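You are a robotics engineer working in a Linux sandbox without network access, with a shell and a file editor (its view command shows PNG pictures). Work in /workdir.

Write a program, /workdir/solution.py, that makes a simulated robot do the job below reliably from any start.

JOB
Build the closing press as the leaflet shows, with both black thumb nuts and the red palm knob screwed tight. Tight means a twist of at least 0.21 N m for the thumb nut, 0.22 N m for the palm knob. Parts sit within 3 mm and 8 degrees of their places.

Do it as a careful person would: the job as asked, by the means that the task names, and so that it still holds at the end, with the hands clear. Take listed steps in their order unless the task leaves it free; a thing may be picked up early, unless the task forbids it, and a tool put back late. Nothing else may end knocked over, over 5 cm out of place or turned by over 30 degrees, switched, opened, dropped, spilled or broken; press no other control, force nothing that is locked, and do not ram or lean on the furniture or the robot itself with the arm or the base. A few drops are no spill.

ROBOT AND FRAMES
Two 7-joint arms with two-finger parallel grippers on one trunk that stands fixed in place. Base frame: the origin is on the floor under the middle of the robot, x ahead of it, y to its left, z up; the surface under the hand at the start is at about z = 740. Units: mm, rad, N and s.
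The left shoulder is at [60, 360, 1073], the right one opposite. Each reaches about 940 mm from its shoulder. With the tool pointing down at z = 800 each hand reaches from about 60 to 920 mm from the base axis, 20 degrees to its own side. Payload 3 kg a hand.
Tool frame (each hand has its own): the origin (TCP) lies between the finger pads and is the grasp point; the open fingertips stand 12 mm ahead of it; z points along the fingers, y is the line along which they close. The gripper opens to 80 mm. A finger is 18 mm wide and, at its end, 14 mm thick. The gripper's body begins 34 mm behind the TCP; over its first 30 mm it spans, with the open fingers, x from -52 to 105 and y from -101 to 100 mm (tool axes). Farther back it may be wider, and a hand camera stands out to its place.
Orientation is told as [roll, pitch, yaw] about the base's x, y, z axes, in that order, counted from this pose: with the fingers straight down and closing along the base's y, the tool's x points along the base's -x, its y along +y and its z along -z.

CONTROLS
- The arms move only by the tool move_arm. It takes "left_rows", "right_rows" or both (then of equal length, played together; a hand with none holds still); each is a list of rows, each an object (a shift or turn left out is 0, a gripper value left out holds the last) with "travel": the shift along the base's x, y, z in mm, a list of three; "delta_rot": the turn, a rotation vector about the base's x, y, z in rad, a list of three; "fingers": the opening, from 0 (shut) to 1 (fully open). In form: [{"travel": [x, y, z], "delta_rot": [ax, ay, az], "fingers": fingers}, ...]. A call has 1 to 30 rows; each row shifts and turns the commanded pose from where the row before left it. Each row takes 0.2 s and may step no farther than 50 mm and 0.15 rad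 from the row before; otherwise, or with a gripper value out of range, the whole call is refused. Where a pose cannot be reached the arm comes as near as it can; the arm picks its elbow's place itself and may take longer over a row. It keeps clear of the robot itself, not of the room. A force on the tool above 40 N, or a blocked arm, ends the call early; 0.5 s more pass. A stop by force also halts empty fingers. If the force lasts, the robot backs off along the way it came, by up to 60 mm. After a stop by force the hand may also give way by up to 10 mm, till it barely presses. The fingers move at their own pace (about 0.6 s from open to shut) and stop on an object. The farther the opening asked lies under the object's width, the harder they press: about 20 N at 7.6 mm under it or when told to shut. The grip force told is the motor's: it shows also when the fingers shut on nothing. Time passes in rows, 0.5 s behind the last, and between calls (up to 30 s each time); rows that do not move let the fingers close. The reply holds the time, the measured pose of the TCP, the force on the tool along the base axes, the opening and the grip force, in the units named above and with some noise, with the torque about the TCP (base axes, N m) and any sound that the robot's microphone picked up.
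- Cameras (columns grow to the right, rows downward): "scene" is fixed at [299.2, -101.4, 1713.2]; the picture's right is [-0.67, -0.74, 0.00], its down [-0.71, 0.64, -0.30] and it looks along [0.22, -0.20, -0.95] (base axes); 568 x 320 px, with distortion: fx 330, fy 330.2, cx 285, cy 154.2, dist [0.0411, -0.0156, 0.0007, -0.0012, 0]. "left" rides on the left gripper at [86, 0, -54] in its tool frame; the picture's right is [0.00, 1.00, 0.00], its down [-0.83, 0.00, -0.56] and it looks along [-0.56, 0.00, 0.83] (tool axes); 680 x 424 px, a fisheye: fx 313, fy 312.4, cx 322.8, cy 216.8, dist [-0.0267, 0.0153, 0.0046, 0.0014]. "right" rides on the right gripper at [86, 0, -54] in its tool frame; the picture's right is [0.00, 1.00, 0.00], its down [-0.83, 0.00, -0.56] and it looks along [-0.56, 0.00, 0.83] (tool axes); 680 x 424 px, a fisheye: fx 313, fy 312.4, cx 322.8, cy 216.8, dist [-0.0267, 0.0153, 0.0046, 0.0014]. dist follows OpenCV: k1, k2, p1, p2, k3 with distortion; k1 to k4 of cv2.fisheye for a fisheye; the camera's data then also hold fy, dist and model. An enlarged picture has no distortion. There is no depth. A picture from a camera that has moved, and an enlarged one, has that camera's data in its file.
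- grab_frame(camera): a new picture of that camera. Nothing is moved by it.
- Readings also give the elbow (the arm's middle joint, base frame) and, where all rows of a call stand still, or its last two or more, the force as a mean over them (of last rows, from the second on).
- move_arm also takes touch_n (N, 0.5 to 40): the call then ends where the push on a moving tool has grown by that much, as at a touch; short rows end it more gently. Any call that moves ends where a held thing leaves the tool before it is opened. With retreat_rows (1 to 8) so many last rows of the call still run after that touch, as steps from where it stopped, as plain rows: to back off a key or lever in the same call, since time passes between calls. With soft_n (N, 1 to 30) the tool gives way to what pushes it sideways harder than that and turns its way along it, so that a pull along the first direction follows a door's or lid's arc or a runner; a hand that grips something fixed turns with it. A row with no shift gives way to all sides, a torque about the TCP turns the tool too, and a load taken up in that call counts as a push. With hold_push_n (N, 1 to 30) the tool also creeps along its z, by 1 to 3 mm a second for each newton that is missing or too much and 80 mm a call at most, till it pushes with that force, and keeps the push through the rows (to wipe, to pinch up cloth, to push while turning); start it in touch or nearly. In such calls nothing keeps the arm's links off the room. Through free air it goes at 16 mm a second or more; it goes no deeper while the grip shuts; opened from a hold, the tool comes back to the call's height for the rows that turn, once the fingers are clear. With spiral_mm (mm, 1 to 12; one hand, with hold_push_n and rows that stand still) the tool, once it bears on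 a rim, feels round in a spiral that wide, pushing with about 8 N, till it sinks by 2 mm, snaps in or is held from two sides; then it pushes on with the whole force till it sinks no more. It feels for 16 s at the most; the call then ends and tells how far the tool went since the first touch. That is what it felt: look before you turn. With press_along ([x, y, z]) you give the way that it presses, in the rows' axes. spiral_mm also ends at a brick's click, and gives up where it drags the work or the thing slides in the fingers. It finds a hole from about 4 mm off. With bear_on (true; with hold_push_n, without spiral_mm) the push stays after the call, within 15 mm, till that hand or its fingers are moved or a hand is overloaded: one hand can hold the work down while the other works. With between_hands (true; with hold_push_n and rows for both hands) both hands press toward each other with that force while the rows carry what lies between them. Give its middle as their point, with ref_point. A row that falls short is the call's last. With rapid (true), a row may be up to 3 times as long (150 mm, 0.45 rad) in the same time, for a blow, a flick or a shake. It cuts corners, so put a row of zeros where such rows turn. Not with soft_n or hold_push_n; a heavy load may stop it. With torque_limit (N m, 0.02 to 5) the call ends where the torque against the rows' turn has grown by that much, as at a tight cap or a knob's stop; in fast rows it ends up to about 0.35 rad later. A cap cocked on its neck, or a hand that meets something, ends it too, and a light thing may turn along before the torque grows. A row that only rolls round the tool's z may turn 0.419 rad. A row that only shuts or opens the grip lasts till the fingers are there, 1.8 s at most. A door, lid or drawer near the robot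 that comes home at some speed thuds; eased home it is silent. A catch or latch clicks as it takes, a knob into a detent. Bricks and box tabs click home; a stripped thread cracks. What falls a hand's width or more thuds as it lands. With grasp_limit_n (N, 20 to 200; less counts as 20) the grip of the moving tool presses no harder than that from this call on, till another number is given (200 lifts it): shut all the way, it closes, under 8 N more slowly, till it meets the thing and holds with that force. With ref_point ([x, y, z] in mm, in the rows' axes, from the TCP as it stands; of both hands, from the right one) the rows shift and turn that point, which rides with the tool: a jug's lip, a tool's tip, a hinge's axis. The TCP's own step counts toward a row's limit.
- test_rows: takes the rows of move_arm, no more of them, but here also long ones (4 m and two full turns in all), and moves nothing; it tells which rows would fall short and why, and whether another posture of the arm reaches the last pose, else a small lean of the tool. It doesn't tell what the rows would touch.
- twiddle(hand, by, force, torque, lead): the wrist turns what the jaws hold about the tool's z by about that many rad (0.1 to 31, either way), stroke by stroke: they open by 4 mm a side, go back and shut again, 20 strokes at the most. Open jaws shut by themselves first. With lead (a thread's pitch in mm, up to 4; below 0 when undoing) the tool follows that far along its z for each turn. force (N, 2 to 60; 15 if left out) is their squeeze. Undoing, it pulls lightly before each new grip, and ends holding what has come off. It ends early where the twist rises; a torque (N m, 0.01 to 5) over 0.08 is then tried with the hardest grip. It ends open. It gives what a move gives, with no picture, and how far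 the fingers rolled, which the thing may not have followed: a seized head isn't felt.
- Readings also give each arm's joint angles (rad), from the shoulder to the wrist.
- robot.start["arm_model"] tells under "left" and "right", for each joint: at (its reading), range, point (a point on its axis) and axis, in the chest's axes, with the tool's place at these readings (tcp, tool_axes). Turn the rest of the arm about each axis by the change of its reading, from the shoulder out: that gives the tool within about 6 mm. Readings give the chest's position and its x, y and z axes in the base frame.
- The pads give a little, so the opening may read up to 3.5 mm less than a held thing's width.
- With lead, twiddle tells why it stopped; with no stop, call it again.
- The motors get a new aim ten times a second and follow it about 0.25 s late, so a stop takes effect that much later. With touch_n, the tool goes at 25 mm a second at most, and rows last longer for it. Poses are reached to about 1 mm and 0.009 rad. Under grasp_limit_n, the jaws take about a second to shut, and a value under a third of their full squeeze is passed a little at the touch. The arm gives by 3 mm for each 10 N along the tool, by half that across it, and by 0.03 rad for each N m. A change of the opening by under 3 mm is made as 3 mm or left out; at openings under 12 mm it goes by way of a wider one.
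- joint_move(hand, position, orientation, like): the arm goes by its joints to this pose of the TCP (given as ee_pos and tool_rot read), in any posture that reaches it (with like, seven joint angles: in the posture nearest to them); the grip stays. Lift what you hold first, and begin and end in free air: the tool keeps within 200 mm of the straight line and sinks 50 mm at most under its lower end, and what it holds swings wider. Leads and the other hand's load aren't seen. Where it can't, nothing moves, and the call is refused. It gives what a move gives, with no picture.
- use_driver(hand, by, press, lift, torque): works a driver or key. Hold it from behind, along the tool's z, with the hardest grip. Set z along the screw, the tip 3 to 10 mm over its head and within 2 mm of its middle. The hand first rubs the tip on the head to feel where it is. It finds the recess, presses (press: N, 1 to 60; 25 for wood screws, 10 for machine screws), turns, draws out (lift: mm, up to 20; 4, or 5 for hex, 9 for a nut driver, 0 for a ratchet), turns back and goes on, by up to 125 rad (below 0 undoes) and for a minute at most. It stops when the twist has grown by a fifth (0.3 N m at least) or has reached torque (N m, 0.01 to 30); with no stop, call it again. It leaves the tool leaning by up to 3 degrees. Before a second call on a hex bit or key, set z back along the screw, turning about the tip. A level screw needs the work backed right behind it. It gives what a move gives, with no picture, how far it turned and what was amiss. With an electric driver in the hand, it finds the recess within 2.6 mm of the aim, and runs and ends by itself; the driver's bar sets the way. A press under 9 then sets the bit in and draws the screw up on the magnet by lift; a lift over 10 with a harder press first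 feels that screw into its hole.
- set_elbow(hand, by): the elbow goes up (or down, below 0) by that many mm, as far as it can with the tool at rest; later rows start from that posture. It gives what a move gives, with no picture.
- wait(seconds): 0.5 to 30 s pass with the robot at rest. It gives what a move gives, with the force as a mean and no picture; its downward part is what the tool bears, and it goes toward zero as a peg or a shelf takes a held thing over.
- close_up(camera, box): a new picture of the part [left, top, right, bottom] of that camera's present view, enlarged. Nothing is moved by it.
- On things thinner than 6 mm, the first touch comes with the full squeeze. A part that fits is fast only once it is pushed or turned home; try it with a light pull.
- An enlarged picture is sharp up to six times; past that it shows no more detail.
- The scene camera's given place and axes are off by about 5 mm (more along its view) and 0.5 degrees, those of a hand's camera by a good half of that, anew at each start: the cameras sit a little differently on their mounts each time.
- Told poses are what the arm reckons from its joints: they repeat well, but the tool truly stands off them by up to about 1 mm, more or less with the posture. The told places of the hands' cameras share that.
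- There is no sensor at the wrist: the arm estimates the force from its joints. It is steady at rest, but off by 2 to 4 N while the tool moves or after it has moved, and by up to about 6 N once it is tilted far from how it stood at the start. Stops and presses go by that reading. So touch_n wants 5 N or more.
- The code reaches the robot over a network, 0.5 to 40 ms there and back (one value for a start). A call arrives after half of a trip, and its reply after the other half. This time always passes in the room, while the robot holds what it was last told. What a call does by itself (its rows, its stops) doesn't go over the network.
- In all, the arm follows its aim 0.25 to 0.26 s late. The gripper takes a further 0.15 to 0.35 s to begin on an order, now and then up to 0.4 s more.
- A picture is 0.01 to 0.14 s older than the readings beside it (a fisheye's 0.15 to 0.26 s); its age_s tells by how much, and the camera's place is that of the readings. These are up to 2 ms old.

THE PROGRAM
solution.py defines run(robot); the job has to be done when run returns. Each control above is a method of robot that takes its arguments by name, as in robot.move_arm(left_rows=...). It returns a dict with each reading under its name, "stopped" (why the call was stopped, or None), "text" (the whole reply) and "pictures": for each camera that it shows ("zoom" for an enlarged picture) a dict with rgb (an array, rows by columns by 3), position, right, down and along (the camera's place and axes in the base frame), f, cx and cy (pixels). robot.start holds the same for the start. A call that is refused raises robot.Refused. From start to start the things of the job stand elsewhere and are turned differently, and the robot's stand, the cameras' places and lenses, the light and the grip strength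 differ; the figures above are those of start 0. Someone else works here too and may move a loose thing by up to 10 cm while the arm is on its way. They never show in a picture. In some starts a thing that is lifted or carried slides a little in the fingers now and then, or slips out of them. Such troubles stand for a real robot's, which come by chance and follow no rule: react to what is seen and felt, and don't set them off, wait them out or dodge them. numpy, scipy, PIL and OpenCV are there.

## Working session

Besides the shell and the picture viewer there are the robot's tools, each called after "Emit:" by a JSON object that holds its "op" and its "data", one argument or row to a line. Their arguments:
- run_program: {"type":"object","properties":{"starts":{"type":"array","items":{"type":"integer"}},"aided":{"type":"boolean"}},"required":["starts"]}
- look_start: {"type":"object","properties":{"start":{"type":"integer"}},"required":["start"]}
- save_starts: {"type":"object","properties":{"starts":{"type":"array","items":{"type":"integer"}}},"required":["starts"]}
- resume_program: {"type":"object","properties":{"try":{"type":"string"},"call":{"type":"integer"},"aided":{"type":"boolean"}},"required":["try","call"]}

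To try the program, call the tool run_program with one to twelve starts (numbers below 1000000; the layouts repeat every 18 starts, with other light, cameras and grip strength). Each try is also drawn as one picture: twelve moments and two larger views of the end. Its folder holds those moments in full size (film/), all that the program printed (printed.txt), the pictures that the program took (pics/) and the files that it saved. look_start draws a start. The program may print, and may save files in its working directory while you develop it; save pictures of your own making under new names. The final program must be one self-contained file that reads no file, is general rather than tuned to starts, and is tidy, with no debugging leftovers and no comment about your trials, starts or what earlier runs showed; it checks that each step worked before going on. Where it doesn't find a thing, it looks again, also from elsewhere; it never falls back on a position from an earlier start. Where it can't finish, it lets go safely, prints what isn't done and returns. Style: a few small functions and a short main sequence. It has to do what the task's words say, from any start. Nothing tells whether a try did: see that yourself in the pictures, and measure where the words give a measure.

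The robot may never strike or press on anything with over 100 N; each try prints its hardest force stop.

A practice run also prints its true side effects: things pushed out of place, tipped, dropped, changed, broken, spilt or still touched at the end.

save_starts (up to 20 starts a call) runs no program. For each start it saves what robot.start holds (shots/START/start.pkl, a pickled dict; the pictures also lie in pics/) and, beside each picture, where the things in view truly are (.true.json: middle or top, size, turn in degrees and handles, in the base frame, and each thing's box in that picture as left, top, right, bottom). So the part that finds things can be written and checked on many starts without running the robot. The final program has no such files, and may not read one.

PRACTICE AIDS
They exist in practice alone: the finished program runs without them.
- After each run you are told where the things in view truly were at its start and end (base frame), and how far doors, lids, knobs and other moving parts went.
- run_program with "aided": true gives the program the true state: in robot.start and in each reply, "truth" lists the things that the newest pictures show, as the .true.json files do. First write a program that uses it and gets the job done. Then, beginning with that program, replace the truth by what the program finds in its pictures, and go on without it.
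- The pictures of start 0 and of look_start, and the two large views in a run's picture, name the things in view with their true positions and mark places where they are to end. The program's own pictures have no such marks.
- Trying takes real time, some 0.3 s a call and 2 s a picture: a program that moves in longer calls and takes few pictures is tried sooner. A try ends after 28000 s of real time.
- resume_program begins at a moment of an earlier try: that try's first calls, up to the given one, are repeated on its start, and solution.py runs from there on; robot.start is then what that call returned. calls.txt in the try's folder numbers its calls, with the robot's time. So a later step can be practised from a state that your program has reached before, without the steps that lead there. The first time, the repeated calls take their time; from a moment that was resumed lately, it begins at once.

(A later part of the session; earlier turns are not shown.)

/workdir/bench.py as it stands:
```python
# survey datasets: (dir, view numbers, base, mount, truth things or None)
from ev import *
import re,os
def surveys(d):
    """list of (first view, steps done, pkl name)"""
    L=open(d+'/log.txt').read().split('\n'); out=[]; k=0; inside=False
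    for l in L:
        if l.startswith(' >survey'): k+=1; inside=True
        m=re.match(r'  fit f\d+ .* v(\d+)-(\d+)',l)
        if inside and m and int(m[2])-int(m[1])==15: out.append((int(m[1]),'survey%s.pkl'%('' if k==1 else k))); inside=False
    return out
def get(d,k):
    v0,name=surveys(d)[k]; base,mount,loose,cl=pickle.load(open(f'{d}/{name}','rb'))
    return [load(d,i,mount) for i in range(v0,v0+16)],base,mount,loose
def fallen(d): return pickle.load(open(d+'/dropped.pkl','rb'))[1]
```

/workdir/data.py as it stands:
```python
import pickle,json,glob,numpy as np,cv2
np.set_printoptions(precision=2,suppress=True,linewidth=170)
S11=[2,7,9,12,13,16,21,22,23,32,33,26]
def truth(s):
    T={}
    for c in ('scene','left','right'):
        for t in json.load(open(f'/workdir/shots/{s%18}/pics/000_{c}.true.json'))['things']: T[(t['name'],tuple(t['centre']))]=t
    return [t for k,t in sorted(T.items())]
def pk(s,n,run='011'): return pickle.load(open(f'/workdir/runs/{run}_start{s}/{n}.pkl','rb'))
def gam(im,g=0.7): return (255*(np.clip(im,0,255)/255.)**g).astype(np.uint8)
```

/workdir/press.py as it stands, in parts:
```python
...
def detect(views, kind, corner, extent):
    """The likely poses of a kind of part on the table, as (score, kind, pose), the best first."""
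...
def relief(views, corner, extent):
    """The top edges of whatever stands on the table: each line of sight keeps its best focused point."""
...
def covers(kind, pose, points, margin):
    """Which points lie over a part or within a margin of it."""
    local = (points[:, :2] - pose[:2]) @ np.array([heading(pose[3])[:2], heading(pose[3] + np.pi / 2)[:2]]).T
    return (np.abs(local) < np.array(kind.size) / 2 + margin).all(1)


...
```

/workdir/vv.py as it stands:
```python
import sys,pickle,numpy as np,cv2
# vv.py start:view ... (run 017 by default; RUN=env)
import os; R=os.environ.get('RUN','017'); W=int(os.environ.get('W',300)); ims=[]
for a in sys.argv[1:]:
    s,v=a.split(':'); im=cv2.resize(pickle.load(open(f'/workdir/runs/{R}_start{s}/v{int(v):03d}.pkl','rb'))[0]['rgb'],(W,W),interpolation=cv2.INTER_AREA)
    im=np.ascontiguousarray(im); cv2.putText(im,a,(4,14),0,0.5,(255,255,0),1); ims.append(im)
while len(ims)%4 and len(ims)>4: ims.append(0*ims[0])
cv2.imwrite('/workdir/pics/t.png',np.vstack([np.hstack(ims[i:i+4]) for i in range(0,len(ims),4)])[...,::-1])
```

```bash
cd /workdir && sed -n 640,1000p press.py
```

```text
        """Looks straight down on a doubtful find; gives the part as it stands or lies there, or None."""
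        stands = [np.r_[guess[:2] + 66 * heading(yaw)[:2], 1005, yaw, 0.3] for yaw in bearing(guess) + [1.45, 0, 2.5]]
        views, half = self.views_from([min(stands, key=strain)], (kind, guess)), kind.size[0] / 2 + 30
        if kind.upright is SPRING and (pose := lying_spring(views[0], guess)) is not None:
            return postures(SPRING)[1], pose
        found = [item for posture in postures(kind.upright) for item in detect(views, posture, guess[:2] - half, [2 * half] * 2)]
        for score, kind, pose in sorted(found, key=lambda item: -item[0]):
            grey = max(np.abs(kind.colour[1:])) < 0.5
            if score > (0.32 if grey else 0.2) and np.linalg.norm(pose[:2] - guess[:2]) < 18:
                pose, quality = fit(views, kind.edges, pose, 2)
                if quality < 0.2:
                    continue
                if kind.lean and kind.upright is NEST:
                    turns = np.arange(0, 6, np.pi / 2 if kind.size[1] > 20 else np.pi)
                    pose = max((pose + [0, 0, 0, turn] for turn in turns), key=lambda at: self.hollow(kind, at))
                return kind, pose
        return None

    def hollow(self, kind, pose):
        """How much darker the middle of a fallen nest's -x side is than its border, as at the open end."""
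        stand = np.r_[pose[:2] - 175 * heading(pose[3])[:2], 1010, nearest(pose[3], bearing(pose) + 0.785, 2 * np.pi), 0]
        if strain(stand) > 1:
            return 0.06
        across = (kind.size[1] / 2 - 1.5) * np.array([-1, -0.3, 0.3, 1])
        face = np.array([[-kind.size[0] / 2, y, kind.edges[0, 2] / 2 + 2, 0, 0] for y in across])
        light = self.views_from([stand], (kind, pose))[0].sample(placed(face, pose)[:, :3])[:, 0]
        return light[[0, 3]].min() - light[1:3].mean()

    def over_place(self, kind, guide, along, grip, hand):
        """Measures the part that gives a place, and with it the press; corrects the hand's pose for letting go there."""
        guess = slot(self.base, guide, 0)
        pose = measure(self.views_beside(hand, (guide, guess)), guide, guess, 4)
        if pose is None:
            raise Failed(f"the {guide.name} is no longer where it was")
        self.base = slot(pose, BASE, 0)
        goal = slot(pose, kind, along) + [0, 0, kind.let_go - kind.seat, 0]
        return holding(goal, grip, square_to(kind, goal, grip, hand[3]), hand[4])

    def seated(self, kind, along, hand):
        """Whether the pictures show a part at its place in the press; each attempt looks from another side."""
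        goal, hand = slot(self.base, kind, along), hand + [0, 0, 0, 0.3 * (self.attempt % 3), 0]
        self.arm.rise()
        pose = measure(self.views_beside(hand, (kind, goal)), kind, goal, 2.5, lift=5)
        return pose is not None and np.abs((pose - goal) * [1, 1, 1.2, 0 if kind.round else 25]).max() < 3

    # ------------------------------------------------------------ planning

    def space(self, pose, but):
        """A pose with the parts and the clutter that stand around it."""
        others = np.vstack([tops(*part) for part in self.parts() if part is not but] + self.bumps)
        return pose, columns(others, pose), columns(self.clutter, pose)

    def plan(self, parts, result, goal):
        """Chooses one of the parts, a grip, and hand poses to take it and to set it down that keep clear of all else.

        After a failed attempt some chance is added, so that the same choice is not made again and again."""
        choices, chance = [], np.random.default_rng(self.attempt)
        for part in parts:
            kind, here, there = part[0], self.space(part[1], part), self.space(goal, part)
            for (grip, tilt), last in ways(kind, result):
                starts = approaches(kind, grip, tilt, *here)
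                for start, end in product(starts, approaches(result, *last, *there) if starts else ()):
                    cost = start[0] + end[0] + 4 * abs(tilt) + 1.5 * (grip is not kind.grips[0])
                    choices.append((cost + chance.uniform(0, max(self.attempt - 1, 0)), cost, part, grip, start[1], end[1]))
        for _, cost, part, grip, start, end in sorted(choices, key=lambda choice: choice[0])[:8]:
            if cost < 15 and self.arm.reaches(raised(start, start[2] + 60), start, raised(end), end):
                return part, grip, start, end
        return None

    def on_bench(self, places, margin):
        """Which places lie amid where the parts stood, and so on the table, with a share of the way out to spare."""
        return self.bench.find_simplex(places[:, :2] + margin * (places[:, :2] - self.base[:2])) >= 0

    def free_spots(self, part, result):
        """Poses on the table with room for a part and for the hand around it, the best first."""
        grid = np.array(list(product(np.arange(200, 900, 15), np.arange(-800, 100, 15))), float)
        grid = grid[self.on_bench(grid, 0.04) & ~np.any([covers(*other, grid, 0) for other in self.parts()], axis=0)]
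        turns = [0] if result.round else np.arange(0, result.period - 0.1, np.pi / 2)
        spots = np.array([[*at, TABLE, self.base[3] + turn] for at in grid for turn in turns])
        points = np.vstack([tops(*other) for other in self.parts() if other is not part] + [self.clutter])
        room = cKDTree(points[:, :2]).query([tops(result, spot)[::3, :2] for spot in spots])[0].min(1)
        headroom = cKDTree(points[points[:, 2] > TABLE + 50, :2]).query(spots[:, :2])[0]
        awkward = np.maximum(abs(np.linalg.norm(spots[:, :2] - SHOULDER[:2], axis=1) - 520), 180)
        merit = np.minimum(room, 50) + 0.3 * np.minimum(headroom, 110) + 25 * self.on_bench(spots, 0.18) - 0.5 * awkward
        best, chosen = np.argsort(-merit), []
        for spot in spots[best[room[best] > 18]]:
            if len(chosen) < 40 and all(np.linalg.norm((spot - other) * [1, 1, 0, 30]) > 35 for other in chosen):
                chosen.append(spot)
                after = approaches(result, result.grips[0], SLANT, *self.space(spot, part)) if result.lean else [[0]]
                if after and after[0][0] < 4:
                    yield spot

    # ------------------------------------------------------------ handling

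    def take(self, part, grip, hand):
        """Measures a loose part from close by and lifts it; gives the grip as it came out."""
        (kind, pose), arm = part, self.arm
        hover = max(tops(kind, pose)[:, 2].max(), hand[2]) + 30
        self.go(raised(hand), opening=grip.opening)
        if not kind.lean:
            pose = measure([self.look(part)] + self.views_from([raised(hand, hover)], part), kind, pose, 3)
        if pose is None:
            raise Failed(f"the {kind.name} is no longer where it was")
        hand = holding(pose, grip, square_to(kind, pose, grip, hand[3]), hand[4])
        self.go(raised(hand, arm.aim[2]))
        arm.move(hand, step=4, touch_n=10)
        if apart(arm.pose, hand) > 3.5:
            tips = np.array(list(product((-12, 0, 12), np.array([-1, 1]) * (grip.opening / 2 + 7), [10])))
            self.bumps.append(tips @ arm.tool.T + arm.pose[:3])
            raise Failed(f"the fingers did not get round the {kind.name}")
        arm.fingers(0)
        self.loose = [other for other in self.loose if other is not part]
        self.load, self.taken_at = [(body(kind, pose) - arm.pose[:3]) @ arm.tool], hand
        error = arm.pose[:3] - hand[:3]
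        self.check_grip(kind, grip)
        arm.rise()
        self.check_grip(kind, grip)
        return replace(grip, along=grip.along + error @ heading(hand[3]), tips=grip.tips + error[2])

    def holds(self, grip):
        return -4.5 < self.arm.opening - grip.width < 2.5

    def check_grip(self, kind, grip):
        if not self.holds(grip):
            raise Failed(f"the {kind.name} is not in the fingers")

    def release(self, opening):
        self.arm.fingers(opening)
        self.load = []

    def set_down(self, hand):
        """Stands what the hand holds on the table."""
        arm = self.arm
        arm.rise()
        self.go(raised(hand), raised(hand, hand[2] + SLIDE + 7), step=25)
        for touch in (7, 9):
            arm.move(raised(hand, hand[2] - 8), step=2, touch_n=touch)
            if arm.pose[2] < hand[2] + SLIDE:
                break
        self.release(arm.opening + 11)
        arm.move(raised(arm.aim, arm.aim[2] + 30), step=8)
        arm.rise()

    def put_back(self):
        """Frees the hand after a trouble."""
        if self.load and self.arm.opening > 4:
            self.set_down(self.taken_at)
        elif self.arm.gripping:
            self.release(self.arm.opening + 9)
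        self.load = []

    def shift(self, part, result, away=None):
        """Puts a loose part on a free spot, in the given posture and away from a place; False if there is no way to."""
        for spot in self.free_spots(part, result):
            if (away is None or np.linalg.norm((spot - away)[:2]) > 130) and (plan := self.plan([part], result, spot)):
                self.take(*plan[:3])
                self.set_down(plan[3])
                self.arm.unwind()
                self.loose.append(self.identify(result, spot) or (result, spot))
                return True
        return False

    def prepare(self, kind):
        """Stands up a fallen part, or moves one that cannot be taken as it is, or else its neighbour, to a free spot."""
        wanted = [part for part in self.loose if part[0].upright is kind]
        if not wanted:
            raise Failed(f"no {kind.name} was found")
        around = [part for part in self.loose if covers(*wanted[0], tops(*part), 45).any() and part[0].upright is not kind]
        if not (any(self.shift(part, kind) for part in wanted if part[0].lean)
                or any(self.shift(part, part[0]) for part in wanted)
                or any(self.shift(part, part[0], wanted[0][1]) for part in around)):
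            self.bumps = []
            raise Failed(f"the {kind.name} cannot be reached")

    def lower(self, kind, hand):
        """Lowers the held part to a hand pose. Where it stops short it is on a rim, or is in and has slid in the fingers."""
        arm = self.arm
        self.go(raised(hand), raised(hand, hand[2] + kind.entry - kind.let_go + SLIDE + 4))
        for _ in range(4):
            arm.move(raised(hand, hand[2] - 1.5), step=2.5, touch_n=7)
            touch = arm.pose[2]
            if touch < hand[2] + 1.2:
                return
            if arm.feel_in() and touch - 1.5 < arm.pose[2] < hand[2] + SLIDE:
                return
            if arm.pose[2] > touch - 1.5:
                break
            hand = np.r_[arm.pose[:2], hand[2:]]
        raise Failed(f"the {kind.name} did not go in")

    def bring(self, kind, guide, along):
        """Takes a part to its place and lets it go there; gives the grip and the hand's pose."""
        above = np.array([0, 0, kind.let_go - kind.seat, 0])
        for _ in range(5):
            if plan := self.plan([part for part in self.loose if part[0] is kind], kind, slot(self.base, kind, along) + above):
                break
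            self.prepare(kind)
        else:
            raise Failed(f"the {kind.name} cannot be brought to its place")
        grip = self.take(*plan[:3])
        hand = self.over_place(kind, guide, along, grip, plan[3])
        self.check_grip(kind, grip)
        self.lower(kind, hand)
        self.check_grip(kind, grip)
        self.release(grip.opening)
        return grip, hand

    def jog(self, grip, hand):
        """Takes hold again of a part that is not home and feels it in."""
        self.go(raised(hand), raised(hand, hand[2] + 40), opening=grip.opening)
        self.go(hand, step=4, touch_n=10)
        self.arm.fingers(0)
        if self.holds(grip):
            self.arm.feel_in()
        self.release(grip.opening)

    def screw(self, kind, along, travel):
        """Runs a nut or the knob down its stud by about the given way till it is snug, and nips it up."""
        arm, goal = self.arm, slot(self.base, kind, along)
        hand = holding(goal + [0, 0, 2, 0], kind.grips[0], bearing(goal) + 1.8, 0)
        if not travel:
            self.go(raised(hand), opening=kind.grips[0].opening)
        self.go(raised(hand, hand[2] + travel), step=10)
        for _ in range(5):
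            arm.take(self.robot.twiddle(hand="right", by=31, force=20, torque=SNUG, lead=1.25 if travel else 0.1))
            if arm.stopped:
                break
        if "torque asked for" not in arm.stopped and "too hard" not in arm.stopped:
            raise Failed(f"the {kind.name} did not get snug")
        self.go(np.r_[arm.pose[:2], hand[2:]])
        arm.fingers(0)
        self.check_grip(kind, kind.grips[0])
        arm.take(self.robot.move_arm(right_rows=[{"delta_rot": [0, 0, -0.035]}] * 20, torque_limit=TIGHT))
        self.release(kind.grips[0].opening)
        arm.rise()

    def build_in(self, kind, guide, along):
        """One step of the leaflet. After a trouble the table is looked over afresh, and the step is taken up again."""
        left, threaded, self.bumps = None, kind in (NUT, KNOB), []
        for self.attempt in range(TRIES):
            try:
                if self.attempt or not self.surveys:
                    self.put_back()
                    self.survey()
                if fresh := not (left and kind in self.missing):
                    left = None
                    left = self.bring(kind, guide, along)
                else:
                    left = left[0], self.over_place(kind, guide, along, *left)
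                if threaded:
                    self.screw(kind, along, fresh * (kind.let_go - kind.seat))
                    self.over_place(kind, guide, along, *left)
                elif not fresh and not self.seated(kind, along, left[1]):
                    self.jog(*left)
                if not self.seated(kind, along, left[1]):
                    raise Failed(f"the {kind.name} is not at its place")
                return self.done.append((kind, guide, along))
            except (Failed, self.robot.Refused) as trouble:
                print(f"Looking again: {trouble}.")
        raise Failed(f"the {kind.name} could not be built in")


def park_left(robot):
    way = np.array([450, 300, 1120]) - robot.start["left_ee_pos"]
    robot.move_arm(left_rows=[{"travel": (way / 14).tolist()}] * 14)


def run(robot):
    job = Job(robot)
    try:
        park_left(robot)
        job.find_base()
        for step in STEPS:
            job.build_in(*step)
        print("The press is built, with both thumb nuts and the palm knob tight.")
    except (Failed, robot.Refused) as trouble:
        print(f"Stopped: {trouble}. Not done: {', '.join(step[0].name for step in STEPS[len(job.done):])}.")
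        with suppress(Failed, robot.Refused):
            job.put_back()
            job.arm.rise()
```

```bash
cd /workdir && ls runs/018_start128 | head -80 | tr '\n' ' '; echo; grep -n -i -E "Looking|survey|identify|loose|missing" runs/018_start128/log.txt | head -80; cat offsurvey.py; cat devrun.py
```

```text
calls.txt f000.pkl f001.pkl f002.pkl f003.pkl f004.pkl f005.pkl f006.pkl f007.pkl f008.pkl f009.pkl f010.pkl f011.pkl f012.pkl f013.pkl f014.pkl f015.pkl f016.pkl f017.pkl f018.pkl f019.pkl f020.pkl f021.pkl f022.pkl f023.pkl f024.pkl f025.pkl f026.pkl f027.pkl f028.pkl f029.pkl f030.pkl f031.pkl f032.pkl f033.pkl f034.pkl f035.pkl f036.pkl f037.pkl f038.pkl f039.pkl f040.pkl f041.pkl f042.pkl f043.pkl f044.pkl f045.pkl f046.pkl f047.pkl f048.pkl f049.pkl f050.pkl f051.pkl f052.pkl f053.pkl f054.pkl f055.pkl f056.pkl f057.pkl f058.pkl f059.pkl f060.pkl f061.pkl f062.pkl f063.pkl f064.pkl f065.pkl f066.pkl f067.pkl f068.pkl f069.pkl f070.pkl f071.pkl f072.pkl f073.pkl f074.pkl f075.pkl f076.pkl f077.pkl f078.pkl 
15: >survey t28 #19 ()
52: >identify t64 #55 (palm knob [ 229.96 -488.71  740.      0.  ])
55: <identify (palm knob [ 227.12 -487.92  740.     -0.  ]) cpu 0.3
56: loose ((ram plate [ 547.73 -278.42  739.98    1.61]) (lock nest [ 390.19 -153.85  740.01    1.26]) (punch [389.12 -24.56 740.05  -0.29]) (keeper bar [ 351.69 -547.11  739.97    0.61]) (die block [ 264.33 -266.08  740.02    1.52]) (lock nest [252.11 -21.14 739.99   1.46]) (stop collar [ 447.79 -104.72  739.99    0.  ]) (thumb nut [ 501.59 -479.96  739.95    0.17]) (thumb nut [ 544.12 -413.63  739.92    0.17]) (stop collar [ 511.14 -133.85  739.94   -0.1 ]) (return spring [ 297.44 -393.28  740.04   -0.02]) (locating pin [402.75 -83.65 739.93  -0.4 ]) (return spring [ 247.3  -394.02  739.99   -0.29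]) (punch [512.23 -51.61 739.98   0.26]) (locating pin [ 276.82 -168.26  739.97   -0.37]) (palm knob [ 227.12 -487.92  740.     -0.  ]))
57: missing ()
71:Looking again: the die block is no longer where it was.
73: >survey t105 #62 ()
109: loose ((ram plate [ 547.25 -277.37  740.01    1.61]) (lock nest [ 389.98 -154.06  740.      1.26]) (keeper bar [ 351.77 -547.08  740.      0.61]) (punch [389.02 -24.29 740.05  -0.22]) (lock nest [252.09 -21.58 739.99   1.45]) (stop collar [ 510.85 -133.68  739.96   -0.03]) (stop collar [ 447.53 -104.48  739.98    0.  ]) (thumb nut [ 501.43 -480.2   739.91    0.18]) (punch [512.   -51.32 739.96   0.16]) (thumb nut [ 544.06 -413.61  739.91    0.17]) (return spring [ 246.92 -393.62  739.97    0.24]) (return spring [ 297.3  -392.85  740.01   -0.08]) (locating pin [402.63 -83.49 739.94   0.39]) (locating pin [ 276.44 -168.03  740.      0.36]) (palm knob [ 226.03 -488.13  740.03    0.01]))
110: missing (die block)
115:Looking again: no die block was found.
117: >survey t143 #97 ()
154: loose ((ram plate [ 547.72 -278.51  740.02    1.61]) (lock nest [ 390.15 -154.21  740.01    1.27]) (punch [389.37 -24.41 740.03  -0.24]) (keeper bar [ 352.07 -547.23  739.97    0.62]) (lock nest [252.35 -21.01 739.99   1.47]) (stop collar [ 447.62 -104.42  739.99   -0.  ]) (thumb nut [ 544.61 -413.62  739.93    0.19]) (thumb nut [ 501.89 -479.82  739.96   -0.2 ]) (palm knob [ 226.1  -488.21  740.06    0.01]) (stop collar [ 511.4  -133.96  739.97   -0.07]) (return spring [ 297.62 -393.11  740.03    0.  ]) (return spring [ 247.07 -393.75  740.     -0.21]) (locating pin [403.01 -83.54 739.92   0.39]) (locating pin [ 276.92 -168.18  739.93    0.37]) (punch [512.55 -51.51 739.94   0.16]))
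155: missing (die block)
160:Looking again: no die block was found.
162: >survey t209 #133 ()
199: loose ((ram plate [ 547.68 -278.58  740.01    1.61]) (lock nest [ 390.13 -154.04  740.      1.27]) (punch [389.19 -24.48 740.07  -0.25]) (keeper bar [ 351.68 -547.    739.98    0.61]) (lock nest [252.18 -21.39 740.     1.46]) (stop collar [ 511.17 -133.73  739.96   -0.06]) (stop collar [ 447.74 -104.48  739.98    0.  ]) (thumb nut [ 544.34 -413.67  739.94    0.19]) (thumb nut [ 501.57 -479.95  739.98    0.16]) (locating pin [402.82 -83.47 739.92  -0.38]) (return spring [ 297.6  -393.22  740.03    0.  ]) (return spring [ 247.2  -393.78  740.      0.3 ]) (punch [512.33 -51.49 739.96   0.26]) (locating pin [ 276.83 -168.21  739.99   -0.37]) (palm knob [ 226.4  -487.97  740.05    0.01]))
200: missing (die block)
205:Looking again: no die block was found.
207: >survey t274 #169 ()
242: >identify t339 #204 (palm knob [ 227.96 -486.71  740.      0.  ])
245: <identify (palm knob [ 227.39 -488.18  740.01   -0.  ]) cpu 0.3
247: loose ((ram plate [ 547.32 -277.55  739.99    1.61]) (lock nest [ 388.75 -153.64  740.      1.27]) (keeper bar [ 351.64 -547.1   739.99    0.61]) (punch [389.13 -24.27 740.06  -0.25]) (lock nest [252.02 -21.71 739.99   1.46]) (stop collar [ 511.   -133.45  739.95    0.08]) (stop collar [ 447.32 -104.27  739.98    0.  ]) (return spring [ 247.02 -393.12  739.99    0.11]) (thumb nut [ 501.62 -480.09  739.93    0.18]) (thumb nut [ 544.18 -413.43  739.91    0.19]) (punch [512.01 -51.56 739.96   0.21]) (return spring [ 297.93 -393.    740.02    0.  ]) (locating pin [402.68 -83.54 739.92   0.39]) (locating pin [ 276.51 -168.09  739.98    0.36]) (palm knob [ 227.39 -488.18  740.01   -0.  ]) (die block [ 307.52 -311.18  739.99    1.49]))
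248: missing ()
274: >identify t407 #224 (die block [ 380.   -470.    740.      2.97])
277: <identify (die block [ 378.2  -468.37  740.      2.96]) cpu 0.2
305: >identify t445 #245 (die block [ 365.   -485.    740.      2.97])
308: <identify (die block [ 366.   -485.31  740.      2.97]) cpu 0.2
519:Looking again: the base is no longer where it was.
528: >survey t700 #417 ()
559: loose ((ram plate [ 547.74 -278.54  740.02    1.61]) (punch [389.3  -24.42 740.02  -0.3 ]) (keeper bar [ 352.16 -547.24  739.97    0.61]) (thumb nut [ 544.79 -413.69  739.93    0.19]) (thumb nut [ 502.14 -479.8   739.96    0.17]) (palm knob [ 226.36 -488.    740.07    0.  ]) (return spring [ 297.1  -393.64  740.02    0.  ]) (return spring [ 247.52 -393.92  740.01    0.26]) (punch [512.48 -51.36 739.95   0.19]))
560: missing ()
828:Looking again: the ram plate is no longer where it was.
837: >survey t1388 #671 ()
859: >identify t1421 #707 (palm knob [ 229.42 -487.44  740.      0.  ])
862: <identify (palm knob [ 227.17 -488.13  740.01    0.  ]) cpu 0.3
863: loose ((palm knob [ 227.17 -488.13  740.01    0.  ]))
864: missing ()
# offline: run the new survey on stored sweeps (identify is stubbed and logged)
from bench import *
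import time
def stepsdone(d,k):
    L=open(d+'/log.txt').read().split('\n'); n=-1; c=-1
    for l in L:
        if l.startswith('STEP'): n+=1
        if l.startswith(' >survey'):
            c+=1
            if c==k: return max(n,0)
for a in sys.argv[1:]:
    d='runs/'+a
    s=int(d.split('start')[1])
    for k in range(len(surveys(d)))[:3]:
        try: views,base,mount,loose=get(d,k)
        except Exception as e: print(d,k,e); continue
        j=P.Job.__new__(P.Job); j.base=base.copy(); j.bench=None; j.done=P.STEPS[:stepsdone(d,k)]; j.sweep=lambda:views
        asked=[]
        def identify(kind,pose):
            asked.append((kind.name,pose[:2].round().tolist()))
            T=[t for t in truth(s) if t['name']==kind.name and np.hypot(*(pose[:2]-t['centre'][:2]))<4]
            return (kind,pose) if T else None
        j.identify=identify; t=time.time(); j.survey()
        print(a,k,'done',len(j.done),'base d',(j.base-base)*[1,1,1,57.3],'loose',len(j.loose),'missing',[m.name for m in j.missing],'clutter',len(j.clutter),'%.0fs'%(time.time()-t))
        print('    asked',len(asked),asked[:12]); 
        report(s,j.base,[(k_.name,p) for k_,p in j.loose])
# dev wrapper: logs everything that press.py does
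import sys,os,time,pickle,traceback
import numpy as np
np.set_printoptions(precision=2,suppress=True,linewidth=200)
T0=time.time()
class R:
    def __init__(s,robot): s.r=robot; s.start=robot.start; s.Refused=robot.Refused; s.n=0; s.t=0; s.last=robot.start
    def __getattr__(s,name):
        f=getattr(s.r,name)
        def g(**k):
            if time.time()-T0>4200: raise TimeoutError('dev real-time guard')
            try: o=f(**k)
            except s.Refused as e: print('   REFUSED',name,e); raise
            s.n+=1; s.t=o.get('time_s',s.t)
            if name in('move_arm','twiddle','wait','joint_move','set_elbow') and 'right_ee_pos' in o:
                s.last=o
                kk={a:b for a,b in k.items() if 'rows' not in a and a!='hand'}
                extra={a:b for a,b in o.items() if not a.startswith(('left_','right_','chest')) and a not in('text','pictures','time_s','stopped','truth')}
                print('   #%d t%.0f %s%s%s -> %s rot%s F%s T%s op%.1f gf%.0f el%s %s %s'%(s.n,s.t,name[:5],len(k.get('right_rows',[])),kk or '',np.array(o['right_ee_pos']),np.array(o['right_tool_rot']),np.round(o['right_ft_force'],0),np.array(o['right_torque']),o['right_opening'],o['right_grip_force'],np.round(o['right_elbow']),o['stopped'] or '',extra or ''))
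            elif name=='test_rows' and 'every row' not in o['text']: print('   #%d test_rows'%s.n,o['text'][:200].replace('\n',' '))
            return o
        return g
def instrument(P,robot,held_pics=True):
    sys.stdout=open('log.txt','w',buffering=1)
    r=R(robot); n=[0]; V0=P.View.__init__
    def vi(s,picture,mount,hidden):
        pickle.dump((picture,mount,hidden),open('v%03d.pkl'%n[0],'wb')); s.n=n[0]; n[0]+=1; V0(s,picture,mount,hidden)
    P.View.__init__=vi
    f0=P.fit; nf=[0]
    def fit(views,edges,guess,reach,*a,**k):
        o=f0(views,edges,guess,reach,*a,**k)
        name=[q.name for q in list(vars(P).values())+P.FALLEN if isinstance(q,P.Kind) and q.edges is edges] or ['?']
        pickle.dump(([v.n for v in views],name[0],edges,guess,reach,a,k,o),open('f%03d.pkl'%nf[0],'wb'))
        print('  fit f%03d'%nf[0],name[0],'v%d-%d'%(views[0].n,views[-1].n),o[0][:4],'d',(o[0][:4]-guess)*[1,1,1,57.3],'q %.2f'%o[1]); nf[0]+=1; return o
    P.fit=fit
    m0=P.measure
    def measure(views,kind,guess,reach,*a,**k):
        P.fit=f0
        try:
            o=m0(views,kind,guess,reach,*a,**k); p=f0(views,kind.edges,guess,reach,*a,**k)[0]
            q=[f0([v],kind.edges,p,1.2)[1] for v in views]
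        finally: P.fit=fit
        pickle.dump(([v.n for v in views],kind.name,kind.edges,guess,reach,a,k,(p,np.mean(q))),open('f%03d.pkl'%nf[0],'wb'))
        print('  meas f%03d'%nf[0],kind.name,'v%d-%d'%(views[0].n,views[-1].n),p,'d',(p-guess)*[1,1,1,57.3],'q',np.array(q),'NONE' if o is None else ''); nf[0]+=1; return o
    P.measure=measure
    def wrap(name):
        m=getattr(P.Job,name)
        def show(a):
            if isinstance(a,P.Kind): return a.name
            if isinstance(a,(tuple,list)): return '('+' '.join(show(b) for b in a)+')'
            if isinstance(a,P.Grip): return 'Grip(%.0f,%.1f,%.1f,%.2f)'%(a.width,a.tips,a.along,a.turn)
            if isinstance(a,np.ndarray) and a.size>8: return 'arr'
            return str(a)
        def w(s,*a,**k):
            print(('STEP' if name=='build_in' else ' >'+name),'t%.0f #%d'%(r.t,r.n),show(a)); t=time.process_time()
            try: o=m(s,*a,**k)
            except P.Failed as e: print(' FAILED',name,e); raise
            if o is not None or name in('plan','identify'): print(' <'+name,show(o),'cpu %.1f'%(time.process_time()-t))
            if name=='survey':
                print(' loose',show(s.loose)); print(' missing',show(s.missing))
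                pickle.dump((s.base,s.mount,[(k.name,p) for k,p in s.loose],s.clutter),open('survey%s.pkl'%('' if s.surveys==1 else s.surveys),'wb'))
            return o
        setattr(P.Job,name,w)
    for name in 'find_base survey identify hollow plan take set_down put_back shift prepare jog over_place lower screw seated build_in'.split():
        if hasattr(P.Job,name): wrap(name)
    if held_pics:
        c0=P.Job.check_grip; nh=[0]
        def cg(s,kind,grip):
            pic=r.close_up(camera='right',box=[173,124,473,424])['pictures']['zoom']
            pickle.dump((pic,s.mount,kind.name,(grip.width,grip.tips,grip.along,grip.turn),s.arm.pose,s.arm.tool,s.arm.opening,r.t),open('h%03d.pkl'%nh[0],'wb'))
            print('  held h%03d'%nh[0],kind.name,s.arm.opening); nh[0]+=1
            return c0(s,kind,grip)
        P.Job.check_grip=cg
    return r
def main(P,robot,**k):
    r=instrument(P,robot,**k)
    try: P.run(r); print('END t%.0f'%r.t)
    except TimeoutError: print('CRASH timeout')
    except Exception: print('CRASH',traceback.format_exc()); raise

def probe(P,job,kind):
    """loosening torque curve"""
    a=job.arm; r=job.robot
    a.fingers(0); T=[]
    for i in range(14):
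        o=r.r.move_arm(right_rows=[{"delta_rot":[0,0,0.02 if i else 0]},{},{}]); r.n+=1
        T.append((o['right_tool_rot'][2],o['right_torque'][2]))
    a.take(o); T=np.array(T); print('PROBE',kind.name,'gf',o['right_grip_force'],'op',o['right_opening'],'ang',(np.unwrap(T[:,0])-T[0,0]).round(3).tolist(),'T',T[:,1].tolist())
    a.take(r.twiddle(hand="right",by=31,force=20,torque=P.TWIST,lead=1.25))
```

```bash
cd /workdir && sed -n 56,75p runs/018_start128/log.txt | cut -c1-330; sed -n 248,312p runs/018_start128/log.txt | cut -c1-250; RUN=018 python vv.py 128:26 128:27; cat bench.py
```

```text
 loose ((ram plate [ 547.73 -278.42  739.98    1.61]) (lock nest [ 390.19 -153.85  740.01    1.26]) (punch [389.12 -24.56 740.05  -0.29]) (keeper bar [ 351.69 -547.11  739.97    0.61]) (die block [ 264.33 -266.08  740.02    1.52]) (lock nest [252.11 -21.14 739.99   1.46]) (stop collar [ 447.79 -104.72  739.99    0.  ]) (thumb nu
 missing ()
 >plan t99 #57 (((die block [ 264.33 -266.08  740.02    1.52])) die block [ 417.96 -298.71  760.      1.4 ])
 <plan None cpu 0.0
 >prepare t99 #57 (die block)
 >shift t99 #57 ((die block [ 264.33 -266.08  740.02    1.52]) die block)
 >plan t99 #57 (((die block [ 264.33 -266.08  740.02    1.52])) die block [ 380.   -470.    740.      2.97])
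 <plan ((die block [ 264.33 -266.08  740.02    1.52]) Grip(36,5.0,32.0,0.00) [ 266.1  -234.13  757.96    1.52    0.3 ] [ 411.52 -475.55  757.94   -0.17    0.3 ]) cpu 0.0
 >take t99 #58 ((die block [ 264.33 -266.08  740.02    1.52]) Grip(36,5.0,32.0,0.00) [ 266.1  -234.13  757.96    1.52    0.3 ])
   #59 t104 move_19 -> [ 265.7 -233.5  935.3] rot[0.01 0.3  1.51] F[ 1. -2. -0.] T[ 0.23 -0.15 -0.23] op45.1 gf0 el[  17. -505. 1362.]  {"right joints allow a turn about the tool's z of": [2.618, -3.665]}
   #61 t105 move_6 -> [ 265.6 -234.5  789. ] rot[0.   0.3  1.51] F[-0. -1.  0.] T[ 0.22 -0.21 -0.11] op45.1 gf0 el[ 130. -299. 1386.]  {"right joints allow a turn about the tool's z of": [2.443, -3.316]}
  meas f018 die block v26-27 [ 263.63 -265.95  740.02    1.52] d [-0.71  0.13  0.    0.11] q [0.97 0.04] NONE
 FAILED take the die block is no longer where it was
 FAILED shift the die block is no longer where it was
 FAILED prepare the die block is no longer where it was
Looking again: the die block is no longer where it was.
 >put_back t105 #62 ()
 >survey t105 #62 ()
   #63 t108 move_8 -> [ 265.7 -234.7  935.1] rot[0.   0.3  1.51] F[-2. -1.  2.] T[ 0.3  -0.24 -0.29] op45.1 gf0 el[  68. -562. 1330.]  {"right joints allow a turn about the tool's z of": [2.618, -3.665]}
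   #64 t111 move_14 -> [ 409.8 -430.3  999.1] rot[ 0.  0. -0.] F[-0. -1.  1.] T[ 0.22 -0.11 -0.09] op45.1 gf0 el[ -38. -545. 1324.]  {"right joints allow a turn about the tool's z of": [3.142, -4.363]}
 missing ()
 >plan t373 #206 (((die block [ 307.52 -311.18  739.99    1.49])) die block [ 417.96 -298.71  760.      1.4 ])
 <plan None cpu 0.0
 >prepare t373 #206 (die block)
 >shift t373 #206 ((die block [ 307.52 -311.18  739.99    1.49]) die block)
 >plan t373 #206 (((die block [ 307.52 -311.18  739.99    1.49])) die block [ 380.   -470.    740.      2.97])
 <plan ((die block [ 307.52 -311.18  739.99    1.49]) Grip(36,5.0,32.0,0.00) [ 310.24 -279.3   757.72    1.49    0.6 ] [ 411.52 -475.55  757.73   -0.17    0.6 ]) cpu 0.0
 >take t373 #207 ((die block [ 307.52 -311.18  739.99    1.49]) Grip(36,5.0,32.0,0.00) [ 310.24 -279.3   757.72    1.49    0.6 ])
   #208 t379 move_19 -> [ 309.4 -278.   935.2] rot[0.   0.59 1.48] F[-2. -2.  0.] T[ 0.19 -0.33 -0.11] op45.1 gf0 el[ -59. -287. 1368.]  {"right joints allow a turn about the tool's z of": [3.84, -2.967]}
   #210 t381 move_6 -> [ 310.2 -278.4  788.4] rot[0.01 0.6  1.49] F[ 2. -0.  2.] T[ 0.2  -0.03 -0.31] op45.1 gf0 el[ 213. -376. 1361.]  {"right joints allow a turn about the tool's z of": [2.094, -3.665]}
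  meas f084 die block v93-94 [ 307.97 -310.73  740.      1.48] d [ 0.45  0.45  0.01 -0.13] q [0.95 0.7 ] 
   #212 t382 move_3 -> [ 309.7 -278.6  788.2] rot[0.01 0.6  1.49] F[ 2. -1.  2.] T[ 0.22 -0.01 -0.28] op45.1 gf0 el[ 213. -376. 1361.]  {"right joints allow a turn about the tool's z of": [2.094, -3.665]}
   #213 t385 move_10{'touch_n': 10} -> [ 311.4 -278.5  757.7] rot[0.01 0.6  1.49] F[ 0. -2.  1.] T[ 0.27  0.04 -0.25] op45.1 gf0 el[ 256. -391. 1332.]  {"right joints allow a turn about the tool's z of": [2.094, -3.665]}
   #214 t386 move_1{'grasp_limit_n': 60} -> [ 311.3 -278.5  757.7] rot[0.01 0.6  1.49] F[ 0. -1.  1.] T[ 0.13  0.06 -0.28] op35.7 gf20 el[ 256. -390. 1332.]  {"right joints allow a turn about the tool's z of": [2.094, -3.665]}
   #215 t388 move_10 -> [ 310.8 -278.7  935. ] rot[0.01 0.59 1.49] F[ 1.  1. -2.] T[-0.1  -0.13 -0.41] op35.7 gf20 el[ -59. -282. 1367.]  {"right joints allow a turn about the tool's z of": [3.84, -2.967]}
 <take Grip(36,5.0,32.4,0.00) cpu 0.3
 >set_down t388 #215 ([ 411.52 -475.55  757.73   -0.17    0.6 ])
   #216 t390 move_3 -> [ 310.8 -278.7  935. ] rot[0.01 0.59 1.49] F[ 1.  1. -2.] T[-0.08 -0.15 -0.41] op35.7 gf20 el[ -59. -282. 1367.]  {"right joints allow a turn about the tool's z of": [3.84, -2.967]}
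   #217 t394 move_22 -> [ 411.4 -475.1  777.4] rot[ 0.    0.6  -0.17] F[-0. -1.  1.] T[ 0.18 -0.54  0.  ] op35.7 gf20 el[ 231. -489. 1320.]  {"right joints allow a turn about the tool's z of": [2.094, -4.363]}
   #218 t398 move_16{'touch_n': 7} -> [ 411.4 -474.5  757.8] rot[ 0.    0.6  -0.17] F[ 0. -3.  1.] T[ 0.31 -0.25 -0.02] op35.7 gf19 el[ 242. -496. 1308.] stopped in row 13 (right hand): the force on the tool changed by as much as was asked; the comma
   #219 t399 move_1{'grasp_limit_n': 60} -> [ 411.4 -474.4  757.8] rot[ 0.    0.6  -0.17] F[ 0. -3.  1.] T[ 0.34 -0.25 -0.01] op46.9 gf0 el[ 242. -496. 1308.]  {"right joints allow a turn about the tool's z of": [2.094, -4.363]}
   #220 t400 move_6 -> [ 411.4 -475.   787.6] rot[ 0.    0.6  -0.17] F[ 1. -1.  1.] T[ 0.25 -0.23 -0.12] op46.9 gf0 el[ 226. -482. 1327.]  {"right joints allow a turn about the tool's z of": [2.094, -4.189]}
   #221 t403 move_8 -> [ 410.9 -474.6  934.2] rot[ 0.    0.6  -0.17] F[-0. -3.  1.] T[ 0.31 -0.35 -0.27] op46.9 gf0 el[ 149. -395. 1385.]  {"right joints allow a turn about the tool's z of": [2.094, -3.491]}
   #222 t404 move_3 -> [ 411.  -474.7  934.1] rot[ 0.    0.6  -0.17] F[-0. -3.  1.] T[ 0.32 -0.34 -0.28] op46.9 gf0 el[ 149. -395. 1385.]  {"right joints allow a turn about the tool's z of": [2.094, -3.491]}
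   #223 t406 move_7 -> [ 410.9 -430.8 1001.3] rot[ 0.01 -0.01  0.  ] F[ 0.  0. -1.] T[ 0.01  0.05 -0.03] op46.9 gf0 el[   4. -260. 1379.]  {"right joints allow a turn about the tool's z of": [3.142, -4.189]}
   #224 t407 joint0{'position': [410.4, -430.5, 1000.2], 'orientation': [0, 0, 0], 'like': [-0.237, -0.497, 0.042, 2.765, 0.026, 0.874, -0.218]} -> [ 410.6 -430.8 1000.1] rot[-0.  0. -0.] F[-0.  0.  0.] T[-0.06 -0.04 -0.06] op46.9 gf0 el[ -15. -338. 
 >identify t407 #224 (die block [ 380.   -470.    740.      2.97])
   #225 t410 move_11 -> [ 408.8 -410.5 1005.1] rot[0.   0.3  1.12] F[0. 1. 0.] T[-0.05 -0.18 -0.2 ] op46.9 gf0 el[  -1. -352. 1394.]  {"right joints allow a turn about the tool's z of": [4.189, -3.316]}
  fit f085 die block v95-95 [ 378.2  -468.37  740.      2.96] d [ 0.2  -0.37  0.   -1.05] q 0.95
 <identify (die block [ 378.2  -468.37  740.      2.96]) cpu 0.2
 <shift True cpu 0.6
 >plan t410 #226 (((die block [ 378.2  -468.37  740.      2.96])) die block [ 417.96 -298.71  760.      1.4 ])
 <plan None cpu 0.0
 >prepare t410 #226 (die block)
 >shift t410 #226 ((die block [ 378.2  -468.37  740.      2.96]) die block)
 >plan t410 #226 (((die block [ 378.2  -468.37  740.      2.96])) die block [ 365.   -485.    740.      2.97])
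 <plan ((die block [ 378.2  -468.37  740.      2.96]) Grip(36,5.0,32.0,0.00) [ 346.7  -462.69  757.      2.96    0.  ] [ 396.52 -490.55  757.     -0.17    0.  ]) cpu 0.0
 >take t410 #227 ((die block [ 378.2  -468.37  740.      2.96]) Grip(36,5.0,32.0,0.00) [ 346.7  -462.69  757.      2.96    0.  ])
   #228 t414 move_17 -> [ 347.  -463.3  934.1] rot[ 0.   -0.    2.96] F[ 0.  0. -0.] T[-0.01 -0.14 -0.1 ] op43.8 gf0 el[ -60. -436. 1367.]  {"right joints allow a turn about the tool's z of": [6.109, -1.047]}
   #230 t416 move_6 -> [ 346.8 -463.1  787. ] rot[0.   0.   2.96] F[-0. -1. -0.] T[ 0.01 -0.2  -0.33] op43.8 gf0 el[ 184. -382. 1374.]  {"right joints allow a turn about the tool's z of": [6.283, -1.047]}
  meas f086 die block v96-97 [ 378.75 -469.04  740.01    2.96] d [ 0.56 -0.67  0.01  0.1 ] q [0.94 0.69] 
   #232 t418 move_3 -> [ 347.6 -463.6  786.8] rot[0.   0.   2.96] F[-0. -0.  0.] T[-0.04 -0.24 -0.31] op43.8 gf0 el[ 184. -382. 1374.]  {"right joints allow a turn about the tool's z of": [6.283, -1.047]}
   #233 t420 move_10{'touch_n': 10} -> [ 347.4 -463.4  757.2] rot[0.   0.   2.96] F[-1. -2.  0.] T[ 0.27  0.04 -0.18] op43.8 gf0 el[ 219. -413. 1354.]  {"right joints allow a turn about the tool's z of": [6.283, -1.222]}
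   #234 t422 move_1{'grasp_limit_n': 60} -> [ 347.4 -463.2  757.1] rot[0.   0.   2.96] F[-0. -2.  0.] T[ 0.24  0.07 -0.22] op35.7 gf20 el[ 218. -413. 1354.]  {"right joints allow a turn about the tool's z of": [6.283, -1.222]}
   #235 t424 move_10 -> [ 347.3 -463.2  934.6] rot[0.   0.   2.96] F[-0. -1. -1.] T[ 0.19 -0.08 -0.09] op35.7 gf20 el[ -30. -346. 1387.]  {"right joints allow a turn about the tool's z of": [6.109, -1.047]}
 <take Grip(36,5.1,31.9,0.00) cpu 0.2
 >set_down t424 #235 ([ 396.52 -490.55  757.     -0.17    0.  ])
   #236 t425 move_3 -> [ 347.3 -463.2  934.5] rot[0.   0.   2.96] F[ 0. -1. -1.] T[ 0.15 -0.08 -0.09] op35.7 gf20 el[ -30. -346. 1387.]  {"right joints allow a turn about the tool's z of": [6.109, -1.047]}
   #237 t432 move_30 -> [ 397.9 -491.2  822.4] rot[ 0.   -0.01 -0.17] F[ 0. -1. -1.] T[ 0.08 -0.11 -0.19] op35.7 gf20 el[ 150. -413. 1382.]  {"right joints allow a turn about the tool's z of": [2.269, -4.189]}
   #238 t433 move_4 -> [ 397.9 -491.3  776.6] rot[ 0.01 -0.01 -0.17] F[-1. -1. -2.] T[ 0.05 -0.23 -0.15] op35.7 gf20 el[ 191. -459. 1356.]  {"right joints allow a turn about the tool's z of": [3.142, -4.363]}
   #239 t436 move_16{'touch_n': 7} -> [ 398.1 -491.3  757.1] rot[ 0.   -0.01 -0.17] F[-2.  0.  0.] T[-0.12 -0.39 -0.21] op35.7 gf20 el[ 212. -465. 1342.] stopped in row 12 (right hand): the force on the tool changed by as much as was asked; the comma
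   #240 t437 move_1{'grasp_limit_n': 60} -> [ 398.1 -491.3  757.1] rot[ 0.   -0.01 -0.17] F[-1.  0. -1.] T[-0.07 -0.27 -0.22] op46.5 gf0 el[ 212. -465. 1342.]  {"right joints allow a turn about the tool's z of": [3.142, -4.363]}
   #241 t439 move_6 -> [ 397.3 -490.4  786.9] rot[ 0.   -0.01 -0.17] F[-0. -1. -0.] T[ 0.05 -0.17 -0.27] op46.5 gf0 el[ 180. -452. 1363.]  {"right joints allow a turn about the tool's z of": [3.142, -4.363]}
   #242 t441 move_8 -> [ 397.7 -490.3  935.3] rot[ 0.    0.   -0.17] F[ 1. -1.  1.] T[ 0.11 -0.13 -0.12] op46.5 gf0 el[  65. -285. 1391.]  {"right joints allow a turn about the tool's z of": [2.967, -3.491]}
   #243 t442 move_3 -> [ 397.7 -490.4  935.2] rot[ 0.    0.   -0.17] F[ 1. -1.  1.] T[ 0.1  -0.12 -0.14] op46.5 gf0 el[  65. -285. 1391.]  {"right joints allow a turn about the tool's z of": [2.967, -3.491]}
   #244 t444 move_5 -> [ 410.  -430.6 1000.7] rot[ 0.  0. -0.] F[-0. -1.  1.] T[ 0.08 -0.37 -0.2 ] op46.5 gf0 el[   8. -246. 1375.]  {"right joints allow a turn about the tool's z of": [3.142, -4.189]}
   #245 t445 joint0{'position': [410.4, -430.5, 1000.2], 'orientation': [0, 0, 0], 'like': [-0.237, -0.497, 0.042, 2.765, 0.026, 0.874, -0.218]} -> [ 410.2 -430.5 1000.2] rot[-0. -0. -0.] F[ 0. -0.  2.] T[ 0.07 -0.18  0.02] op46.5 gf0 el[ -16. -340. 
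 >identify t445 #245 (die block [ 365.   -485.    740.      2.97])
   #246 t448 move_11 -> [ 397.9 -427.9 1004.6] rot[0.01 0.3  1.07] F[0. 0. 2.] T[-0.04 -0.17 -0.22] op46.5 gf0 el[  -8. -354. 1392.]  {"right joints allow a turn about the tool's z of": [4.189, -3.316]}
  fit f087 die block v98-98 [ 366.   -485.31  740.      2.97] d [-1.   -0.31  0.   -0.77] q 0.93
 <identify (die block [ 366.   -485.31  740.      2.97]) cpu 0.2
 <shift True cpu 0.5
 >plan t448 #247 (((die block [ 366.   -485.31  740.      2.97])) die block [ 417.96 -298.71  760.      1.4 ])
 <plan ((die block [ 366.   -485.31  740.      2.97]) Grip(36,5.0,-32.0,0.00) [ 334.48 -479.77  757.61   -0.17    0.15] [ 412.42 -330.23  777.61    1.4     0.15]) cpu 0.1
 >take t448 #248 ((die block [ 366.   -485.31  740.      2.97]) Grip(36,5.0,-32.0,0.00) [ 334.48 -479.77  757.61   -0.17    0.15])
# survey datasets: (dir, view numbers, base, mount, truth things or None)
from ev import *
import re,os
def surveys(d):
    """list of (first view, steps done, pkl name)"""
    L=open(d+'/log.txt').read().split('\n'); out=[]; k=0; inside=False
    for l in L:
        if l.startswith(' >survey'): k+=1; inside=True
        m=re.match(r'  fit f\d+ .* v(\d+)-(\d+)',l)
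        if inside and m and int(m[2])-int(m[1])==15: out.append((int(m[1]),'survey%s.pkl'%('' if k==1 else k))); inside=False
    return out
def get(d,k):
    v0,name=surveys(d)[k]; base,mount,loose,cl=pickle.load(open(f'{d}/{name}','rb'))
    return [load(d,i,mount) for i in range(v0,v0+16)],base,mount,loose
def fallen(d): return pickle.load(open(d+'/dropped.pkl','rb'))[1]
```

View /workdir/pics/t.png

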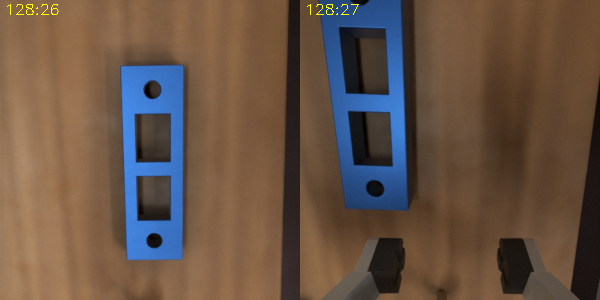

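```bash
cd /workdir && cat > t128.py <<'E'
from bench import *
d='runs/018_start128'
print(surveys(d))
for k in (1,2,3,4):
    views,base,mount,loose=get(d,k)
    area=base[:2]-[300,390],(600,820)
    pts=P.relief(views,*area)
    f=P.detect(views,P.BLOCK,*area)
    for s,kind,pose in f[:3]:
        around=(P.covers(kind,pose,pts,18)&~P.covers(kind,pose,pts,7)).sum()
        print(k,round(s,3),pose.round(1),around,s/(1+(around/4/(sum(kind.size)+50))**4))
    print(base)
E
python t128.py; cat ev.py | head -30
```

```text
[(9, 'survey.pkl'), (28, 'survey2.pkl'), (44, 'survey3.pkl'), (60, 'survey4.pkl'), (76, 'survey5.pkl'), (145, 'survey6.pkl'), (217, 'survey7.pkl')]
1 0.632 [ 308.  -310.7  740.     1.5] 353 0.6101602337443747
1 0.327 [ 308.  -286.7  740.     1.5] 425 0.3033866625740087
1 0.309 [ 306.  -322.7  740.     1.5] 601 0.23627530855569215
[ 417.96 -298.71  740.02    1.4 ]
2 0.652 [ 308.  -312.7  740.     1.5] 346 0.6312032014655465
2 0.326 [ 308.  -286.7  740.     1.5] 342 0.3156129018085777
2 0.321 [ 304.  -338.7  740.     1.4] 463 0.2898291900663706
[ 417.96 -298.71  740.02    1.4 ]
3 0.626 [ 308.  -312.7  740.     1.5] 354 0.6041706289048273
3 0.305 [ 308.  -284.7  740.     1.5] 356 0.2942597253033764
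3 0.304 [ 304.  -338.7  740.     1.4] 431 0.2808067075930577
[ 417.96 -298.71  740.02    1.4 ]
4 0.634 [ 308.  -310.7  740.     1.5] 369 0.6079756317366156
4 0.326 [ 308.  -286.7  740.     1.5] 430 0.30216591103786994
4 0.314 [ 306.  -340.7  740.     1.5] 409 0.2949194356790796
[ 417.96 -298.71  740.02    1.4 ]
import sys,glob,importlib
from data import *
import press as P
KINDS={k.name:k for k,_,_ in P.STEPS}
def load(d,i,mount=None):
    p,m,h=pickle.load(open(f'{d}/v{i:03d}.pkl','rb')); return P.View(p,m if mount is None else mount,h)
def report(s,base,loose):
    T=truth(s); B=[t for t in T if t['name']=='press base'][0]; out=[]; worst=0
    for name,p in loose:
        c=[np.hypot(*(p[:2]-t['centre'][:2])) for t in T if t['name']==name]
        if name=='palm knob': out.append('knob %s'%p[:2]); continue
        if min(c)>4: out.append('BAD %s %s'%(name,p[:2]))
        else: worst=max(worst,min(c))
    print(s,'base err',base[:2]-B['centre'][:2],'z %.2f yaw %.2f'%(base[2],(np.degrees(base[3])-B['yaw']+90)%180-90),'n',len(loose),'worst %.1f'%worst,out)
if __name__=='__main__':
    ims=[]
    for d in sorted(glob.glob('runs/012_*')):
        s=int(d.split('start')[1]); base,mount,loose,cl=pickle.load(open(d+'/survey.pkl','rb'))
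        report(s,base,loose); print('    mount',mount*[1,1,1,1e3,1e3,1e3],len(cl))
        C=[load(d,i,mount) for i in range(3,9)]
        per=np.array([P.fit([v],P.BASE.edges,base,1.5)[0]-base for v in C]); print('    per view',(per*[1,1,1,57.3]).T[[0,1,3]].round(1).tolist())
        im=np.zeros((300,410,3),np.uint8); o=base[:2]-[300,390]
        col=cv2.applyColorMap(np.clip((cl[:,2]-740)*255/140,0,255).astype(np.uint8),cv2.COLORMAP_TURBO)[:,0]
        for q,c in zip(cl,col): cv2.circle(im,tuple(((q[:2]-o)/2).astype(int)[::-1].tolist()),1,c.tolist(),-1)
        for name,p in loose+[('base',base)]:
            for q in P.tops(KINDS.get(name,P.BASE),p): cv2.circle(im,tuple(((q[:2]-o)/2).astype(int)[::-1].tolist()),0,(255,255,255),-1)
        ims.append(im)
    ims.append(0*ims[0])
    cv2.imwrite('pics/t.png',np.vstack([np.hstack(ims[3*i:3*i+3]) for i in range(3)]))
```

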